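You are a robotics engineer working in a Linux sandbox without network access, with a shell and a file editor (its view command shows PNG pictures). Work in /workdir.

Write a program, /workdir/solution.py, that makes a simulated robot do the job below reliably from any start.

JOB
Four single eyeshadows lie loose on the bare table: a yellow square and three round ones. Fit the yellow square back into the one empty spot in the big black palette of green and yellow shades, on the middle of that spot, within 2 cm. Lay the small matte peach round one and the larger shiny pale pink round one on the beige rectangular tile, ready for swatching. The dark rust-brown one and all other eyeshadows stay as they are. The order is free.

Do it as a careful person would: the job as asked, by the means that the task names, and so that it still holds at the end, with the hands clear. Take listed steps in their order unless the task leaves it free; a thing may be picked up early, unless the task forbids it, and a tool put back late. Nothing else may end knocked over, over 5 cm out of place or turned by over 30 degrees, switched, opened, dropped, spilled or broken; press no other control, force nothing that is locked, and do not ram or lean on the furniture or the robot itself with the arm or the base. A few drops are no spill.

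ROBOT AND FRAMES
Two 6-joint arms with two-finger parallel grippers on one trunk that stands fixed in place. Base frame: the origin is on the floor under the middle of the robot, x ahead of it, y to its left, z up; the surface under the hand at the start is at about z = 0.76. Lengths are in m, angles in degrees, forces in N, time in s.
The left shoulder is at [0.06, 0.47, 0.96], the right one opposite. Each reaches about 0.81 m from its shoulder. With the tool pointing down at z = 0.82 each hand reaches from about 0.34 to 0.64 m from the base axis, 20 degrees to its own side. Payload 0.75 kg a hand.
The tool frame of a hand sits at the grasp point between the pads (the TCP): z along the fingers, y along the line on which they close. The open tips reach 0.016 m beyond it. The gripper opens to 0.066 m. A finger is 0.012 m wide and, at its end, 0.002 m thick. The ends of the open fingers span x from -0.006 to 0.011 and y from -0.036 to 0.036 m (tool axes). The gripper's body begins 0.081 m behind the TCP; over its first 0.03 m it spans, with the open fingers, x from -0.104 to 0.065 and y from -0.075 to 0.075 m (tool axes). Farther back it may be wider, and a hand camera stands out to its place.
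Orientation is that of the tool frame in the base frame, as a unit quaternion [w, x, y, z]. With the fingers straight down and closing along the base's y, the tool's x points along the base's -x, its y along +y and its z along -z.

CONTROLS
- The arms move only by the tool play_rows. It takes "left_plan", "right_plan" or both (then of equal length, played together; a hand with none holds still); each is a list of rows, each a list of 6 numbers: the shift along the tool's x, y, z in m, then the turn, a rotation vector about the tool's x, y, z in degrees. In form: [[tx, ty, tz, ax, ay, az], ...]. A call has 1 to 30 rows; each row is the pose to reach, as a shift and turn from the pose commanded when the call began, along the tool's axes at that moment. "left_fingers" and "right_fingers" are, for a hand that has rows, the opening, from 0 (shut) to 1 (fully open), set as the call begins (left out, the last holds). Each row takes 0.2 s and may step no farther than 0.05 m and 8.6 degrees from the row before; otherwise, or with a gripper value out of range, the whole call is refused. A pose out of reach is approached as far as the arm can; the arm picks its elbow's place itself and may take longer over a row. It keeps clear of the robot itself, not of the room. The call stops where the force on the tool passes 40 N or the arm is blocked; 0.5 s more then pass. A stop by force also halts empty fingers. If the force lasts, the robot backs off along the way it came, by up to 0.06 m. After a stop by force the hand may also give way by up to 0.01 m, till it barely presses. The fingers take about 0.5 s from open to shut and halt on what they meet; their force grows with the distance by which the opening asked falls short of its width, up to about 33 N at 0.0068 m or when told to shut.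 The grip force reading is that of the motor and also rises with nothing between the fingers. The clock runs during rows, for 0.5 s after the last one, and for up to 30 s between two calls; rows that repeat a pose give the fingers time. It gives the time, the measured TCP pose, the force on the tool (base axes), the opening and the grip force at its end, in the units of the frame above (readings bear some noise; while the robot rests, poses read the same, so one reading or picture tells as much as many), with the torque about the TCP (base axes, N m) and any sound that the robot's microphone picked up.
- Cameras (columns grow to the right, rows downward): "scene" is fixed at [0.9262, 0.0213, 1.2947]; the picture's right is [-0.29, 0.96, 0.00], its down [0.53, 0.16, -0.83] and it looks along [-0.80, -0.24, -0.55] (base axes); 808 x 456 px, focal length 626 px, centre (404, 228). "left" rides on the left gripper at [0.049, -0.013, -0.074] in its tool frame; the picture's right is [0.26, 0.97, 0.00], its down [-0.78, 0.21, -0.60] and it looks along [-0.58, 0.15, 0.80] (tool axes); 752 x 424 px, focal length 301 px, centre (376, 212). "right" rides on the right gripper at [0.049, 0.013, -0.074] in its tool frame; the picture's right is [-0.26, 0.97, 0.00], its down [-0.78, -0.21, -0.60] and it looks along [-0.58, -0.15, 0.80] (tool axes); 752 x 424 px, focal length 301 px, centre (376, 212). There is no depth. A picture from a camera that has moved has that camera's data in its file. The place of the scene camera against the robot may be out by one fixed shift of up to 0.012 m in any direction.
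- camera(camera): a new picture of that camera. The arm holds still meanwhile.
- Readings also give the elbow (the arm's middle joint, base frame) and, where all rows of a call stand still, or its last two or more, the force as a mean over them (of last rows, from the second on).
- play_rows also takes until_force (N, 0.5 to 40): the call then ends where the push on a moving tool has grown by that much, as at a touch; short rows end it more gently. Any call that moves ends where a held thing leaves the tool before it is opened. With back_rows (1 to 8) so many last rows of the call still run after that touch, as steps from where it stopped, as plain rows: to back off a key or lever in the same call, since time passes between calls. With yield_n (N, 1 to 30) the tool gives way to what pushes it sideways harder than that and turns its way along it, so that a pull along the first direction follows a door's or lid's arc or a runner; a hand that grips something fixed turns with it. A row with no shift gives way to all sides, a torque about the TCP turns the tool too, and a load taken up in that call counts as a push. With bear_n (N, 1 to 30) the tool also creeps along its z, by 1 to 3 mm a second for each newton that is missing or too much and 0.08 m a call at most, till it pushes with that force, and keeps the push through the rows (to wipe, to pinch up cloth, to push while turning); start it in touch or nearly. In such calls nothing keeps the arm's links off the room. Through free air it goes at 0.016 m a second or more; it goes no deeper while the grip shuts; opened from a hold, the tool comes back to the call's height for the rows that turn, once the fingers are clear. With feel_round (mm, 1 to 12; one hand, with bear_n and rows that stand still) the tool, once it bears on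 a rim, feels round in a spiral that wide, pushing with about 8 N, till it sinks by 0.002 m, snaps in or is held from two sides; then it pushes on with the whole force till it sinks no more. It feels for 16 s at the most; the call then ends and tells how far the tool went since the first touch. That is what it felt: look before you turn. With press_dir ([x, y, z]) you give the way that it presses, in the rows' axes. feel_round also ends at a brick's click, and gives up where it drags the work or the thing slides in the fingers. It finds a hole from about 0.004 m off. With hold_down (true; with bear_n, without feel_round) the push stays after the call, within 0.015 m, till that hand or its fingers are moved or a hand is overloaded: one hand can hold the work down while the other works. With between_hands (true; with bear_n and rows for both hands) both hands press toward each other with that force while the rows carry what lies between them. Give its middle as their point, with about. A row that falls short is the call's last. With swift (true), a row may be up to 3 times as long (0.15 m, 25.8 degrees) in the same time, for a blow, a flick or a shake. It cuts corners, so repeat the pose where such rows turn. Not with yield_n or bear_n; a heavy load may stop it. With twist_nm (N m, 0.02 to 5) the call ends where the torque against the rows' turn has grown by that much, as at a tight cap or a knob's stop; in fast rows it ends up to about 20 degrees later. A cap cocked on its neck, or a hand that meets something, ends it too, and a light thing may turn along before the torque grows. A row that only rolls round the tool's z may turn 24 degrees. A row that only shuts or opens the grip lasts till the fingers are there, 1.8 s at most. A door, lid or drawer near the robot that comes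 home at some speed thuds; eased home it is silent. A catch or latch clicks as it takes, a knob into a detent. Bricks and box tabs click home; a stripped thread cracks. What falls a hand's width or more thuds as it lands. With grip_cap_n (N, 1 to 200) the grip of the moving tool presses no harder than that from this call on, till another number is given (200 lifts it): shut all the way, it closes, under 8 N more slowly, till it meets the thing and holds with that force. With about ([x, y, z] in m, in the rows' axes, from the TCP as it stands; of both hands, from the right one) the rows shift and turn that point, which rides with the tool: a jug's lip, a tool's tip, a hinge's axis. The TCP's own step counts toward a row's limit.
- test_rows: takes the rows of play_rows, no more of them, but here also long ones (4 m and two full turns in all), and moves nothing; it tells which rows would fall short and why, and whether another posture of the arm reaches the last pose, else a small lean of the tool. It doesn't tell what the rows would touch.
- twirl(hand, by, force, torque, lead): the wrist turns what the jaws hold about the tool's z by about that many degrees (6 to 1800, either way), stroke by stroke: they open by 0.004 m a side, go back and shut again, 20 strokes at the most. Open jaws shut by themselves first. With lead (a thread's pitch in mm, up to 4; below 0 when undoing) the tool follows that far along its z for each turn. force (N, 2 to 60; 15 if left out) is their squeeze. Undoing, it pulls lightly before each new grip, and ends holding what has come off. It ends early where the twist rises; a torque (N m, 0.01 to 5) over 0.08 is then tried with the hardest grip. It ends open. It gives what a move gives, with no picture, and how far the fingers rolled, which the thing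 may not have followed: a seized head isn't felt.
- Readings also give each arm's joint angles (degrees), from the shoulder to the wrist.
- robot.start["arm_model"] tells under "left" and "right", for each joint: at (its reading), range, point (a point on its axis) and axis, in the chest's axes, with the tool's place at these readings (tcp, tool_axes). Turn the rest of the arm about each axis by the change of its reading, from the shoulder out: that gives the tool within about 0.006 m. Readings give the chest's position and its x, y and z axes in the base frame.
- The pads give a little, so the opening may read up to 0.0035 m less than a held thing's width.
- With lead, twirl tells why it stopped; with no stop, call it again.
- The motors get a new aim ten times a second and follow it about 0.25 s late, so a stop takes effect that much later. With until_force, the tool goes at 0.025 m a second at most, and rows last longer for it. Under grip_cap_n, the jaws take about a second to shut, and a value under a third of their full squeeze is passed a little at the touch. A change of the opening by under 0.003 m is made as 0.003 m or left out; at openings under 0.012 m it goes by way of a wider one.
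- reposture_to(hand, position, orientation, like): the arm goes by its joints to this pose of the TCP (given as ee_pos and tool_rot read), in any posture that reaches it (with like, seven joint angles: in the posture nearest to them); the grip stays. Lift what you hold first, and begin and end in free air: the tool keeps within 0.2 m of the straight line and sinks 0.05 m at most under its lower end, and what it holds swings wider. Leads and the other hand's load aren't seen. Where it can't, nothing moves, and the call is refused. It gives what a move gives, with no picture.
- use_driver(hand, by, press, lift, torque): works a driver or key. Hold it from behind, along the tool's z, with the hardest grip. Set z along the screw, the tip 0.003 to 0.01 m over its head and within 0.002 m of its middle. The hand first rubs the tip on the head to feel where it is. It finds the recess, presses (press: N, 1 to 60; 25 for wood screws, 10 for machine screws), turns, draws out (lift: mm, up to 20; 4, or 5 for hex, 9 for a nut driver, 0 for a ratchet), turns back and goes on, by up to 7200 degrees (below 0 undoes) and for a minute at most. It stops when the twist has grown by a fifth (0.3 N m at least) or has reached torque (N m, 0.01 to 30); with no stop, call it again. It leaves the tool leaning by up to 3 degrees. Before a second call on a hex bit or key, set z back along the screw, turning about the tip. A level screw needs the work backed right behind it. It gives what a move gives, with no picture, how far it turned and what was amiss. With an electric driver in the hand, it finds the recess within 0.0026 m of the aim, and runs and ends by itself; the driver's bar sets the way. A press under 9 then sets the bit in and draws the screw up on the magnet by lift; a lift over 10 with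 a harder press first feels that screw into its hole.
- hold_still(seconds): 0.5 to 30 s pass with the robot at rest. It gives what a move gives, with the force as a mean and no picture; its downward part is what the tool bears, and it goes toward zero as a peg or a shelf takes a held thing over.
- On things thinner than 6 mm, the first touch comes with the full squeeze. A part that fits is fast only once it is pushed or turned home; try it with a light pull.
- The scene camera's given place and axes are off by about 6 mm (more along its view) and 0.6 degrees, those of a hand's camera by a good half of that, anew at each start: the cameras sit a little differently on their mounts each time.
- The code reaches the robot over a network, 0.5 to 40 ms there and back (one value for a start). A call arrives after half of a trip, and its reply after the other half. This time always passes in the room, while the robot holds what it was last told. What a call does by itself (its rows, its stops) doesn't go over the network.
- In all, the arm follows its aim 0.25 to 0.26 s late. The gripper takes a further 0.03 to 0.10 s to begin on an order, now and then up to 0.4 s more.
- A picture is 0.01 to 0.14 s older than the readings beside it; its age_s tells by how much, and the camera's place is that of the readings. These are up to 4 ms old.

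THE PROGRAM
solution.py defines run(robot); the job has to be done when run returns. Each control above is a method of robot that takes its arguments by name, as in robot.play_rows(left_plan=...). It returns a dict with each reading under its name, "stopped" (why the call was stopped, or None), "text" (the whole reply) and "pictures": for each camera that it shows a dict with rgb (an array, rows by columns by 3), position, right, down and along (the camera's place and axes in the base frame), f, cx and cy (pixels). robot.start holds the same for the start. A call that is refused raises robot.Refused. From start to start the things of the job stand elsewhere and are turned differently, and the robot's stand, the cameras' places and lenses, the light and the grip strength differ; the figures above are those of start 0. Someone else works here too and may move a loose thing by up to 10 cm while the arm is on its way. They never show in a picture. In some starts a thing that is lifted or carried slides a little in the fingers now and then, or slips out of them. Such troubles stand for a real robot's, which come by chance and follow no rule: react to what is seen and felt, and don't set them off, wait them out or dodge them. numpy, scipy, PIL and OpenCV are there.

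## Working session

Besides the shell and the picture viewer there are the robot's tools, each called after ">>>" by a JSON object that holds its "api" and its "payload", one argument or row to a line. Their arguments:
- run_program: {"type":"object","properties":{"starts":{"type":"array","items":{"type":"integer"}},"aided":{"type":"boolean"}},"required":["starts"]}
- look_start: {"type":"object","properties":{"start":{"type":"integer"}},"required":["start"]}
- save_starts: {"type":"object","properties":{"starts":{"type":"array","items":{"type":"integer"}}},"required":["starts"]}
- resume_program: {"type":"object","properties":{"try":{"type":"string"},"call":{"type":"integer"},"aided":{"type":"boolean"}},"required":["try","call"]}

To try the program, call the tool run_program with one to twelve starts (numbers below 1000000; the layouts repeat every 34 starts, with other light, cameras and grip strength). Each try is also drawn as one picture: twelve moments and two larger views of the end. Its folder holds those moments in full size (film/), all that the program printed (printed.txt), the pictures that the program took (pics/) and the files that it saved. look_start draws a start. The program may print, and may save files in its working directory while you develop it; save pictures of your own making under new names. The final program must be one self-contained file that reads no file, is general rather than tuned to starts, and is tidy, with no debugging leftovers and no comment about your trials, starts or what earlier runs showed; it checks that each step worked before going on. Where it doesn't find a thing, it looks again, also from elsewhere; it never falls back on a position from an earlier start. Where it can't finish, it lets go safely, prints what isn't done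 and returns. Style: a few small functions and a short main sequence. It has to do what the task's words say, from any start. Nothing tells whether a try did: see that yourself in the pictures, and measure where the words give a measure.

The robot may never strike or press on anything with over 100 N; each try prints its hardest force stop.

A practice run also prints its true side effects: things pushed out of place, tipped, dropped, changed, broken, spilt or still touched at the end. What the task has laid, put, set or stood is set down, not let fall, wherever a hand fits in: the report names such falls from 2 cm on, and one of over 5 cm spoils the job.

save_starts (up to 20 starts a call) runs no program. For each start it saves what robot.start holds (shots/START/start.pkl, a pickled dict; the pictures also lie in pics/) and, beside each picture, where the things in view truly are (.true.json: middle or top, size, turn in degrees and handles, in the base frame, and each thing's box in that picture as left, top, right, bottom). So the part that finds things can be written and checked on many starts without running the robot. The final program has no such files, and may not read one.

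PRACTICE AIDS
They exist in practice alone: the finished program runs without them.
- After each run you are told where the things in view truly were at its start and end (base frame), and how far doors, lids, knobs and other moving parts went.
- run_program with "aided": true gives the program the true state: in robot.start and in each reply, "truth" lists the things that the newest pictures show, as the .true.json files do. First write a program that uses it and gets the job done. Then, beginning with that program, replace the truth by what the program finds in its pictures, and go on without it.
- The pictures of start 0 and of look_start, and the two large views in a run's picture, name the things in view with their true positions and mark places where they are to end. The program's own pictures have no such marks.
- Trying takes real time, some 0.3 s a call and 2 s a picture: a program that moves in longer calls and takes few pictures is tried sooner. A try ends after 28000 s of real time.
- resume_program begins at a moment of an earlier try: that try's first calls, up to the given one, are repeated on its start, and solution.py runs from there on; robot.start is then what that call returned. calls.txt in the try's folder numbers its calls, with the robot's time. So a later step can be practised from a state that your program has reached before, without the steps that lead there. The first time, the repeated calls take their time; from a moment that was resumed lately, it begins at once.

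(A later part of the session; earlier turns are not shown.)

View /workdir/tmp/a.png

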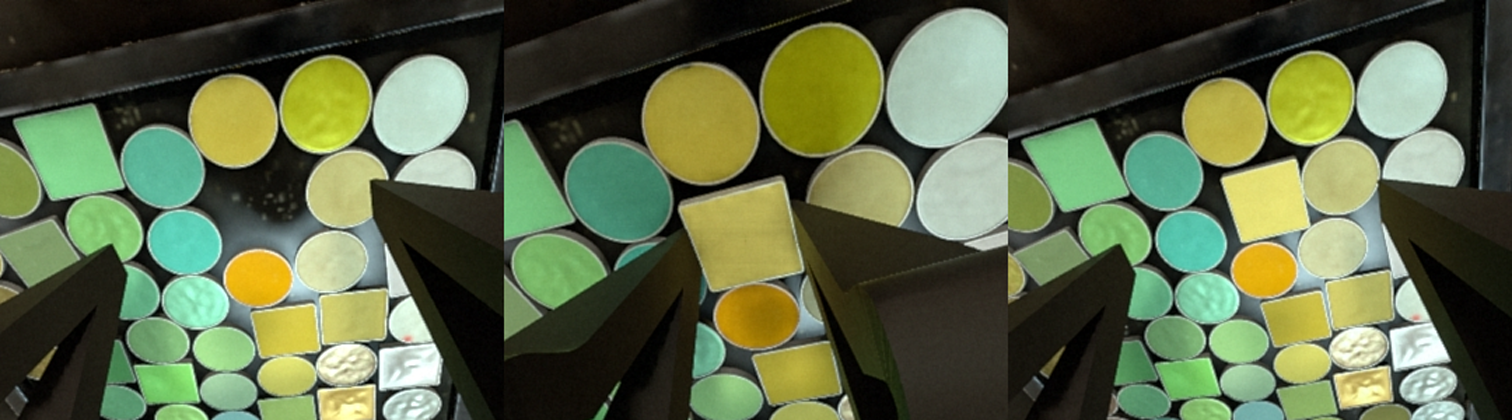

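```bash
cd /workdir && cat -n src/main.py | sed -n 1,470p
```

```text
     1	"""Fits the loose yellow eyeshadow into its palette and lays the two pale round ones on the tile.
     2	
     3	The scene camera tells what lies where. Each hand then closes in by its own camera: the outline
     4	of a pan shows how the hand is really tilted and how high it is, and the outline of the fingers
     5	shows where the camera sits. Lengths are in m and angles in radians.
     6	"""
     7	from contextlib import suppress
     8	from copy import copy
     9	from dataclasses import dataclass
    10	
    11	import cv2
    12	import numpy as np
    13	from scipy.ndimage import gaussian_filter1d, map_coordinates
    14	from scipy.optimize import least_squares, minimize
    15	from scipy.spatial.transform import Rotation
    16	
    17	TABLE = 0.76
    18	RADIUS, PAN_HEIGHT = 0.013, 0.0035          # half the width of a pan, and its height
    19	PAN_TOP = TABLE + PAN_HEIGHT
    20	TILE_SIZE, TILE_TOP = np.array([0.10, 0.07]), TABLE + 0.007
    21	PALETTE_TOP = TABLE + 0.0075                # of the pans in the palette
    22	WORK_AREA = np.array([[0.18, -0.60], [0.80, 0.36]])
    23	CARRY = TABLE + 0.026                       # low, so that a pan that slips comes to no harm
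    24	
    25	TIP = np.array([0, 0, 0.016])               # the fingertips in the tool frame
    26	FINGER_PARTS = [                            # blade and root of a finger, from its tip
    27	    np.array([[5, 0, 0], [-5, 0, 0], [5, 2, 0], [12, 19, -41], [-30, 7, -70]]) / 1000,
    28	    np.array([[10, 18, -40], [10, 200, -40], [-100, 200, -60], [-30, 7, -70]]) / 1000]
    29	HELD_PAN = np.array([[x, y, z] for x in (-0.018, 0.018) for y in (-0.014, 0.014) for z in (0, -0.004)])
    30	FULL_OPENING, GRIP_OPENING = 0.066, 0.042
    31	GRIP_FORCE = 15
    32	ARM_SPAN, HAND_LENGTH = 0.588, 0.216        # shoulder to wrist with a bent elbow; wrist to tips
    33	REACH = 0.605                               # from the shoulder, with the hand nearly upright
    34	JOINTS = [0, 1, 3, 4, 5, 6]
    35	FRICTION = np.radians([0.18, 1.1, 0.45, 0.15, 0.4, 0.3])    # how far a joint trails its command
    36	SAG = np.radians([0, -0.9, 0.45, 0, -0.45, 0])
    37	
    38	
    39	class Setback(Exception):
    40	    """A step did not work out, and the table has to be looked at afresh."""
    41	
    42	
    43	@dataclass
    44	class Thing:
    45	    kind: str                               # "square", "round" or "tile"
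    46	    xy: np.ndarray
    47	    yaw: float = 0.0
    48	    paleness: float = 1.0                   # blue over red
    49	
    50	
    51	def note(*args):
    52	    pass
    53	
    54	
    55	# ---------------------------------------------------------------- geometry
    56	
    57	def length(vector):
    58	    return np.linalg.norm(vector, axis=-1)
    59	
    60	
    61	def direction(angle):
    62	    return np.stack([np.cos(angle), np.sin(angle)], -1)
    63	
    64	
    65	def bearing(vector):
    66	    return np.arctan2(vector[1], vector[0])
    67	
    68	
    69	def wrap(angle, period):
    70	    return (angle + period / 2) % period - period / 2
    71	
    72	
    73	def turn(vector):
    74	    return Rotation.from_rotvec(vector).as_matrix()
    75	
    76	
    77	def turn_between(start, end):
    78	    return Rotation.from_matrix(end @ start.T).as_rotvec()
    79	
    80	
    81	def hand_axes(heading, lean=0.0):
    82	    """Tool axes with the fingers down, leaning along the heading and closing across it."""
    83	    return turn([0, 0, heading]) @ turn([0, np.pi - lean, 0])
    84	
    85	
    86	def box_distance(points, centre, yaw, half):
    87	    """Signed distance of points from a rectangle."""
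    88	    over = np.abs((points - centre) @ turn([0, 0, yaw])[:2, :2]) - half
    89	    return length(np.maximum(over, 0)) + np.minimum(over.max(-1), 0)
    90	
    91	
    92	# ---------------------------------------------------------------- pictures
    93	
    94	class View:
    95	    """A picture, the pose of its camera and the pixels that the fingers leave free."""
    96	
    97	    def __init__(self, picture):
    98	        self.rgb = np.asarray(picture["rgb"], np.float32)
    99	        self.position = np.array(picture["position"], float)
   100	        axes = np.array([picture[name] for name in ("right", "down", "along")]).T
   101	        self.axes = Rotation.from_matrix(axes).as_matrix()
   102	        self.focal = picture["f"]
   103	        self.middle = np.array([picture["cx"], picture["cy"]]) - 0.5
   104	        self.free = np.ones(self.rgb.shape[:2], np.uint8)
   105	        self.pivot = self.position.copy()
   106	
   107	    def project(self, points):
   108	        local = (points - self.position) @ self.axes
   109	        return self.middle + self.focal * local[..., :2] / np.maximum(local[..., 2:], 1e-4)
   110	
   111	    def pixels(self, xy, z):
   112	        return self.project(np.concatenate([xy, np.full_like(xy[..., :1], z)], -1))
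   113	
   114	    def corrected(self, correction):
   115	        """The camera's pose after a tilt about x and y round the pivot, and a rise."""
   116	        tilt = turn([correction[0], correction[1], 0])
   117	        return self.pivot + tilt @ (self.position - self.pivot) + [0, 0, correction[2]], tilt @ self.axes
   118	
   119	    def correct(self, correction):
   120	        self.position, self.axes = self.corrected(correction)
   121	        self.pivot = self.pivot + [0, 0, correction[2]]
   122	
   123	    def ground(self, pixels, z, correction=(0, 0, 0)):
   124	        position, axes = self.corrected(correction)
   125	        rays = np.c_[(pixels - self.middle) / self.focal, np.ones(len(pixels))] @ axes.T
   126	        return position[:2] + rays[:, :2] * (z - position[2]) / rays[:, 2:]
   127	
   128	    def hide(self, points, margin):
   129	        hull = cv2.convexHull(self.project(points).clip(-5000, 5000).astype(np.int32))
   130	        cv2.fillPoly(self.free, [hull], 0)
   131	        cv2.polylines(self.free, [hull], True, 0, 2 * margin)
   132	
   133	    def plan(self, area, z, step):
   134	        """The area seen from straight above: its colours, where it is seen, and each pixel's place."""
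   135	        xy = np.stack(np.meshgrid(*[np.arange(low, high, step) for low, high in area.T], indexing="ij"), -1)
   136	        pixels = self.pixels(xy, z).astype(np.float32)
   137	        seen = cv2.remap(self.free, pixels, None, cv2.INTER_NEAREST) > 0
   138	        return cv2.remap(self.rgb, pixels, None, cv2.INTER_LINEAR), seen, xy
   139	
   140	
   141	def sample(image, pixels, order=1):
   142	    return map_coordinates(image, [pixels[..., 1], pixels[..., 0]], order=order)
   143	
   144	
   145	def around(centre, half):
   146	    return np.array([centre - half, centre + half])
   147	
   148	
   149	def disc(size):
   150	    return cv2.getStructuringElement(cv2.MORPH_ELLIPSE, (size, size))
   151	
   152	
   153	def warmth(rgb):
   154	    """High on the pans and the tile, low on the dark table and in its bluish glare."""
   155	    return rgb[..., 0] - 0.4 * rgb[..., 2]
   156	
   157	
   158	def identify(contour, rgb, seen, xy):
   159	    """The pan or tile that a bright patch in a plan of 1 mm a pixel is, or None."""
   160	    area = cv2.contourArea(contour)
   161	    if not 330 < area < 9500 or area < 0.92 * cv2.contourArea(cv2.convexHull(contour)):
   162	        return None
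   163	    points = contour[:, 0, ::-1].astype(np.float32)
   164	    centre, sides, degrees = cv2.minAreaRect(points)
   165	    inside = cv2.drawContours(np.zeros(seen.shape, np.uint8), [contour], 0, 1, -1)
   166	    border = (cv2.dilate(inside, np.ones((9, 9))) > cv2.dilate(inside, np.ones((5, 5))))
   167	    colour = np.median(rgb[inside > 0], axis=0)
   168	    if seen[border].mean() < 0.9 or warmth(colour) < np.percentile(warmth(rgb[border]), 70) + 25:
   169	        return None
   170	    place = xy[0, 0] + 0.001 * np.array(centre)
   171	    if np.all(np.abs(0.001 * np.sort(sides)[::-1] / TILE_SIZE - 1) < 0.16) and area > 0.88 * np.prod(sides):
   172	        return Thing("tile", place, np.radians(degrees + 90 * (sides[1] > sides[0])))
   173	    if min(sides) < 20 or max(sides) > 33:
   174	        return None
   175	    spokes = (points - centre) @ [1, 1j]
   176	    corners = np.mean((np.abs(spokes) / np.abs(spokes).mean() - 1) * (spokes / np.abs(spokes)) ** 4)
   177	    square = abs(corners) > 0.03 and colour[1] > 0.75 * colour[0]
   178	    return Thing("square" if square else "round", place, np.angle(-corners) / 4, colour[2] / colour[0])
   179	
   180	
   181	def spot(view, area):
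   182	    """The pans and tiles that stand out from the table at several levels of brightness."""
   183	    rgb, seen, xy = view.plan(area, PAN_TOP, 0.001)
   184	    warm = cv2.GaussianBlur(warmth(rgb), (0, 0), 0.7)
   185	    groups = []
   186	    for level in range(30, 200, 8):
   187	        mask = cv2.morphologyEx(((warm > level) & seen).astype(np.uint8), cv2.MORPH_OPEN, disc(7))
   188	        for contour in cv2.findContours(mask, cv2.RETR_EXTERNAL, cv2.CHAIN_APPROX_NONE)[0]:
   189	            thing = identify(contour, rgb, seen, xy)
   190	            if thing:
   191	                group = next((g for g in groups if length(g[0].xy - thing.xy) < 0.008
   192	                              and (g[0].kind == "tile") == (thing.kind == "tile")), None)
   193	                groups.append([thing]) if group is None else group.append(thing)
   194	    return [group[len(group) // 2] for group in groups if len(group) > 1]
   195	
   196	
   197	def outline(shape, square, offsets):
   198	    """Points across the rim of a pan (x, y, yaw): 72 places round it, by the outward offsets."""
   199	    index = np.arange(72)
   200	    angles = shape[2] + (index // 18 * np.pi / 2 if square else index * np.pi / 36)
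   201	    along = (index % 18 / 8.5 - 1) * 0.8 * RADIUS * square
   202	    feet = shape[:2] + direction(angles + np.pi / 2) * along[:, None]
   203	    return feet[:, None] + direction(angles)[:, None] * (RADIUS + offsets)[:, None]
   204	
   205	
   206	def rim_pixels(view, shape, square, z, width):
   207	    """Where the picture falls off most steeply across the rim of a pan, its visible wall allowed for."""
   208	    points = outline(shape, square, np.linspace(-width, width, 41))
   209	    points = points[sample(view.free, view.pixels(points, z), 0).all(1)]
   210	    if not len(points):
   211	        return np.zeros((0, 2))
   212	    pixels, image = view.pixels(points, z), view.rgb @ np.float32([0.6, 0.4, -0.4])
   213	    spacing = length(pixels[:, 1] - pixels[:, 0])
   214	    top, foot = (-gaussian_filter1d(sample(image, across), 0.5 / np.median(spacing), order=1) / spacing[:, None]
   215	                 for across in (pixels, view.pixels(points, z - PAN_HEIGHT)))
   216	    wall = np.sum((view.position[:2] - points[:, 20]) * (points[:, 1] - points[:, 0]), -1) > 0
   217	    steps = np.sqrt(top.clip(0)) + 0.65 * wall[:, None] * np.sqrt(foot.clip(0))
   218	    rows, near = np.arange(len(top)), steps[:, 3:-3].argmax(1) + 3
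   219	    best = near - 2 + top[rows[:, None], near[:, None] + np.arange(-2, 3)].argmax(1)
   220	    before, peak, after = (top[rows, best + k] for k in (-1, 0, 1))
   221	    part = np.clip(0.5 * (before - after) / np.minimum(before - 2 * peak + after, -1e-6), -1, 1)
   222	    found = pixels[rows, best] + part[:, None] * (pixels[rows, best + 1] - pixels[rows, best])
   223	    return found[(peak > 3.5) & (best > 1) & (best < 39)]
   224	
   225	
   226	def trace(view, area, z, square, least):
   227	    """Poses (x, y, yaw) at which the picture's edges follow the outline of a pan, the best first."""
   228	    rgb, seen, xy = view.plan(area, z, 0.0005)
   229	    smooth = cv2.GaussianBlur(np.log(rgb + 20), (0, 0), 1.0)
   230	    slopes = cv2.Sobel(smooth, -1, 0, 1) + 1j * cv2.Sobel(smooth, -1, 1, 0)
   231	    edges = seen * (slopes ** 2).sum(-1) / ((np.abs(slopes) ** 2).sum(-1) + 0.02)
   232	    yaws, scores = np.radians(np.arange(0, 90 if square else 1, 4)), []
   233	    for yaw in yaws:
   234	        points = outline(np.array([0, 0, yaw]), square, np.linspace(-0.0005, 0.0005, 3))
   235	        kernel = np.zeros((81, 81), complex)
   236	        ways = ((points[:, 2:] - points[:, :1]) @ [1000, 1000j]) ** 2
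   237	        np.add.at(kernel, tuple(np.rint(points / 0.0005 + 40).astype(int).T), ways.T / 216)
   238	        scores.append(sum(cv2.filter2D(part(edges).copy(), -1, part(kernel).copy()) for part in (np.real, np.imag)))
   239	    score, yaw = np.max(scores, 0), yaws[np.argmax(scores, 0)]
   240	    peaks = (score == cv2.dilate(score, np.ones((25, 25)))) & (score > least)
   241	    note("trace", np.sort(score[(score == cv2.dilate(score, np.ones((25, 25))))])[::-1][:5])
   242	    return np.c_[xy[peaks], yaw[peaks]][np.argsort(-score[peaks])]
   243	
   244	
   245	def fit_pans(view, shapes, square, z, doubt=(0.04, 0.04, 0.005)):
   246	    """Fits pans (x, y, yaw) with level tops at height z, and corrects the view to agree with them.
   247	
   248	    Gives the pans whose rims were found, and the correction (tilt about x and y, rise).
   249	    """
   250	    shapes, total = np.array(shapes, float).reshape(-1, 3), np.zeros(3)
   251	    for width, tolerance in ((0.0035, 0.001), (0.002, 0.0005), (0.0012, 0.0004)):
   252	        rims = [rim_pixels(view, shape, square, z, width) for shape in shapes]
   253	        shapes, rims = shapes[[len(rim) > 30 for rim in rims]], [rim for rim in rims if len(rim) > 30]
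   254	        if not rims:
   255	            break
   256	        owner = np.repeat(np.arange(len(rims)), [len(rim) for rim in rims])
   257	        pixels, centres = np.concatenate(rims), view.pixels(shapes[:, :2], z)
   258	
   259	        def placed(x):
   260	            return np.c_[view.ground(centres, z, x[:3]), shapes[:, 2]] + x[3:].reshape(-1, 3) * [1, 1, square]
   261	
   262	        def misfit(x):
   263	            points, pans = view.ground(pixels, z, x[:3]), placed(x)
   264	            gaps = (box_distance(points, pans[0, :2], pans[0, 2], RADIUS) if square
   265	                    else length(points - pans[owner, :2]) - RADIUS)
   266	            gaps = np.sign(gaps) * np.sqrt(np.log1p((gaps / 0.0002) ** 2))
   267	            return np.r_[0.5 * gaps, (total + x[:3]) / doubt, x[3:]]
   268	
   269	        x = least_squares(misfit, np.zeros(3 + shapes.size), method="lm", x_scale=0.001, max_nfev=600).x
   270	        close = np.abs(misfit(x)[:len(owner)]) < 0.5 * np.sqrt(np.log1p((tolerance / 0.0002) ** 2))
   271	        shapes = placed(x)[np.bincount(owner, close) > 30]
   272	        view.correct(x[:3])
   273	        total += x[:3]
   274	    return shapes, total
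   275	
   276	
   277	def bareness(rgb, seen, size):
   278	    """Low where the palette's black floor shows, with or without glare, and high on any shade."""
   279	    shade = np.where(seen, rgb[..., :2].max(-1) - 0.8 * rgb[..., 2], 100)
   280	    return cv2.filter2D(shade, -1, disc(size) / disc(size).sum())
   281	
   282	
   283	def find_palette(view):
   284	    """How far ahead the green and yellow pans begin, and the barest place among them."""
   285	    rgb, seen, xy = view.plan(WORK_AREA, PALETTE_TOP, 0.002)
   286	    red, green, blue = np.moveaxis(rgb, -1, 0)
   287	    mask = seen & (green > np.maximum(blue, (red + blue) / 2 + 15)) & (green > 0.75 * red)
   288	    mask = cv2.morphologyEx((mask & (green > 1.45 * np.minimum(red, blue))).astype(np.uint8), cv2.MORPH_OPEN, disc(5))
   289	    if mask.sum() < 600:
   290	        return None
   291	    labels = cv2.connectedComponents(cv2.dilate(mask, disc(9)))[1]
   292	    field = cv2.morphologyEx(mask * (labels == np.bincount(labels[mask > 0]).argmax()), cv2.MORPH_CLOSE, disc(31))
   293	    inner = cv2.erode(field, disc(13)) > 0
   294	    return (xy[field > 0][:, 0].min(), xy[inner][bareness(rgb, seen, 13)[inner].argmin()]) if inner.any() else None
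   295	
   296	
   297	def palette_pans(view, centre):
   298	    """The round pans of the palette near this place, and the correction that they give the view."""
   299	    pans, total = np.zeros((0, 3)), np.zeros(3)
   300	    for _ in range(2):
   301	        circles = trace(view, around(centre, 0.07), PALETTE_TOP, False, 0.6)
   302	        pans, correction = fit_pans(view, circles, False, PALETTE_TOP)
   303	        total += correction
   304	    return pans, total
   305	
   306	
   307	def room(place, yaw, pans):
   308	    """What a square pan at this place leaves free toward the nearest of the round pans."""
   309	    return box_distance(pans[:, :2] - place[..., None, :], 0, yaw, RADIUS).min(-1) - RADIUS
   310	
   311	
   312	def find_gap(view, pans):
   313	    """The roomiest pose (x, y, yaw) for a square in the bare spot that the round pans ring, or None."""
   314	    if len(pans) < 6:
   315	        return None
   316	    rgb, seen, xy = view.plan(np.array([pans[:, :2].min(0), pans[:, :2].max(0)]), PALETTE_TOP, 0.001)
   317	    distances = length(xy[:, :, None] - pans[:, :2])
   318	    free = seen & (distances.min(-1) > 2 * RADIUS + 0.001) & ((distances < 0.04).sum(-1) > 4)
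   319	    bare = bareness(rgb, seen, 19)
   320	    if not free.any() or bare[free].min() > 0.6 * np.median(bare[distances.min(-1) < 0.003]):
   321	        return None
   322	    places = xy[free][bare[free].argmin()] + np.mgrid[-24:25, -24:25].reshape(2, -1).T * 0.00025
   323	    yaw = max(np.radians(np.arange(-45, 45)), key=lambda angle: room(places, angle, pans).max())
   324	    return np.r_[places[room(places, yaw, pans).argmax()], yaw]
   325	
   326	
   327	def ringed(gap, pans):
   328	    """Whether the pans that were found close all round the gap."""
   329	    angles = np.sort([bearing(pan - gap) for pan in pans if length(pan[:2] - gap[:2]) < 0.04])
   330	    return np.diff(np.r_[angles, angles[0] + 2 * np.pi]).max() < 1.4
   331	
   332	
   333	def match_tile(view, tile):
   334	    """The tile about where it was, from as much of it as the fingers leave in view, or None."""
   335	    rgb, seen, xy = view.plan(around(tile.xy, 0.11), TILE_TOP, 0.002)
   336	    warm = cv2.morphologyEx(warmth(rgb) * (seen & (rgb[..., 0] >= rgb[..., 2])), cv2.MORPH_OPEN, disc(3))
   337	    bright = warm > max(0.4 * cv2.erode(warm, disc(11)).max(), 30)
   338	    evidence = np.where(bright, 1, -1).astype(np.float32) * seen
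   339	    grid, best = np.moveaxis(np.mgrid[-32:33, -32:33], 0, -1) * 0.002, (-np.inf, None)
   340	    for swing in np.radians(np.arange(-14, 15, 2)):
   341	        fit = cv2.filter2D(evidence, -1, np.float32(box_distance(grid, 0, tile.yaw + swing, TILE_SIZE / 2) < 0))
   342	        fit -= 500 * length(xy - tile.xy) + 30 * abs(swing) + 1e4 * (length(xy - tile.xy) > 0.05)
   343	        if fit.max() > best[0]:
   344	            best = fit.max(), Thing("tile", xy.reshape(-1, 2)[fit.argmax()], tile.yaw + swing)
   345	    outside = box_distance(xy, best[1].xy, best[1].yaw, TILE_SIZE / 2)
   346	    inner, outer = seen & (outside < -0.004), seen & (outside > 0.006) & (outside < 0.016)
   347	    note("tile", best[0], best[1], inner.sum(), outer.sum(), bright[inner].mean(), bright[outer].mean())
   348	    if inner.sum() > 200 and outer.sum() > 100 and bright[inner].mean() > 0.88 and bright[outer].mean() < 0.15:
   349	        return best[1]
   350	    return None
   351	
   352	
   353	# ---------------------------------------------------------------- arms
   354	
   355	def finger_edges(opening):
   356	    """The straight edges of the fingers' outline in the tool frame: start, end and the way out."""
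   357	    edges = []
   358	    for side in (-1, 1):
   359	        near, far, back = (np.array([x, side * (opening / 2 + y), TIP[2]])
   360	                           for x, y in ((0.0048, 0), (-0.0048, 0), (0.0048, 0.0018)))
   361	        edges += [(near, far, [0, -side, 0]),
   362	                  (far, far + [-0.0123, side * 0.0036, -0.035], [0, -side, 0]),
   363	                  (back, back + [0.004, side * 0.0075, -0.018], [1, 0, 0])]
   364	    return np.array(edges)
   365	
   366	
   367	class Arm:
   368	    """One arm. Its poses are those of the fingertips, corrected by what its camera has seen."""
   369	
   370	    MOUNTS = np.stack(np.meshgrid(*[np.linspace(-0.008, 0.008, 27)] * 3), -1).reshape(-1, 3)
   371	
   372	    def __init__(self, robot, side):
   373	        self.robot, self.side = robot, side
   374	        model, chest = robot.start["arm_model"][side], np.array(robot.start["chest position"])
   375	        self.rest = np.radians(model["at"])[JOINTS]
   376	        self.points = np.array(model["point"])[JOINTS] + chest
   377	        self.spindles = np.array(model["axis"])[JOINTS]
   378	        self.rest_pose = model["tcp"] + chest, Rotation.from_matrix(np.transpose(model["tool_axes"])).as_matrix()
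   379	        self.shoulder = self.points[1]
   380	        self.tilt = np.eye(3)               # true against read orientation, turning with the shoulder
   381	        self.offset = np.zeros(3)           # true against read position
   382	        self.mount_votes = -0.5 * (length(self.MOUNTS) / 0.01) ** 2
   383	        self.sag = SAG.copy()
   384	        self.heading, self.lean, self.gripping = 0.0, 0.0, False
   385	        self.read(robot.start)
   386	        self.command = self.joints.copy()
   387	        self.study_fingers(View(robot.start["pictures"][side]))
   388	
   389	    def forward(self, joints):
   390	        """The TCP's position and axes at these joint angles, and their Jacobian."""
   391	        axes, shift, spindles, points = np.eye(3), np.zeros(3), [], []
   392	        for point, spindle, angle in zip(self.points, self.spindles, joints - self.rest):
   393	            spindles.append(axes @ spindle)
   394	            points.append(axes @ point + shift)
   395	            axes = axes @ turn(spindle * angle)
   396	            shift = points[-1] - axes @ point
   397	        position = axes @ self.rest_pose[0] + shift
   398	        return position, axes @ self.rest_pose[1], np.c_[np.cross(spindles, position - points), spindles].T
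   399	
   400	    def inverse(self, position, axes, joints):
   401	        for _ in range(20):
   402	            reached, turned, jacobian = self.forward(joints)
   403	            error = np.r_[position - reached, turn_between(turned, axes)]
   404	            if length(error) < 1e-5:
   405	                break
   406	            joints = joints + np.linalg.solve(jacobian.T @ jacobian + 1e-5 * np.eye(6), jacobian.T @ error)
   407	        return joints
   408	
   409	    def read(self, reply):
   410	        self.tcp = np.array(reply[self.side + "_ee_pos"])
   411	        self.tool = Rotation.from_quat(np.roll(reply[self.side + "_tool_rot"], -1)).as_matrix()
   412	        self.opening = reply[self.side + "_width"]
   413	        self.joints = self.inverse(self.tcp, self.tool, np.radians(reply[self.side + "_joint angles"])[JOINTS])
   414	
   415	    def facing(self, place):
   416	        return bearing(place[:2] - self.shoulder[:2])
   417	
   418	    def distance(self, place):
   419	        return length(place[..., :2] - self.shoulder[:2])
   420	
   421	    def tilt_at(self, place):
   422	        swing = turn([0, 0, self.facing(place)])
   423	        return swing @ self.tilt @ swing.T
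   424	
   425	    @property
   426	    def axes(self):
   427	        return self.tilt_at(self.tcp) @ self.tool
   428	
   429	    @property
   430	    def tip(self):
   431	        return self.tcp + self.offset + self.axes @ TIP
   432	
   433	    def correct(self, correction):
   434	        tip, swing = self.tip, turn([0, 0, self.facing(self.tcp)])
   435	        self.tilt = swing.T @ turn([correction[0], correction[1], 0]) @ swing @ self.tilt
   436	        self.offset += tip + [0, 0, correction[2]] - self.tip
   437	
   438	    def lean_for(self, tip, heading):
   439	        """The least lean along the heading with which the fingertips get there."""
   440	        for lean in np.radians(np.arange(0, 40)):
   441	            fingers = self.tilt_at(tip).T @ hand_axes(heading, lean)[:, 2]
   442	            if length(tip - self.offset - HAND_LENGTH * fingers - self.shoulder) < ARM_SPAN:
   443	                return lean
   444	        return np.inf
   445	
   446	    def play(self, commands, opening):
   447	        """Plays these joint angles as rows, with rows between those that lie too far apart."""
   448	        if opening is not None:
   449	            self.gripping = opening == 0
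   450	        fingers = {} if opening is None else {self.side + "_fingers": opening / FULL_OPENING}
   451	        steps = [self.command]
   452	        for command in commands:
   453	            twist = self.forward(steps[-1])[2] @ (command - steps[-1])
   454	            count = int(max(length(twist[:3]) / 0.045, length(twist[3:]) / 0.13)) + 1
   455	            steps += list(np.linspace(steps[-1], command, count + 1)[1:])
   456	        for first in range(1, len(steps), 30):
   457	            position, axes, _ = self.forward(self.command)
   458	            rows = [np.r_[(p - position) @ axes, np.degrees(turn_between(axes, a) @ axes)].tolist()
   459	                    for p, a, _ in map(self.forward, steps[first:first + 30])]
   460	            reply = self.robot.play_rows(**{self.side + "_plan": rows}, **fingers, grip_cap_n=GRIP_FORCE)
   461	            self.read(reply)
   462	            self.command = self.joints + self.sag if reply["stopped"] else steps[first + len(rows) - 1]
   463	            if reply["stopped"]:
   464	                raise Setback(reply["stopped"])
   465	
   466	    def move(self, tip, heading, lean=0.0, opening=None, step=0.025, touching=False):
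   467	        """Takes the fingertips along a straight line, leading each joint by its friction."""
   468	        lean = max(lean, self.lean_for(tip, heading))
   469	        if np.isinf(lean):
   470	            raise Setback("out of reach")
```

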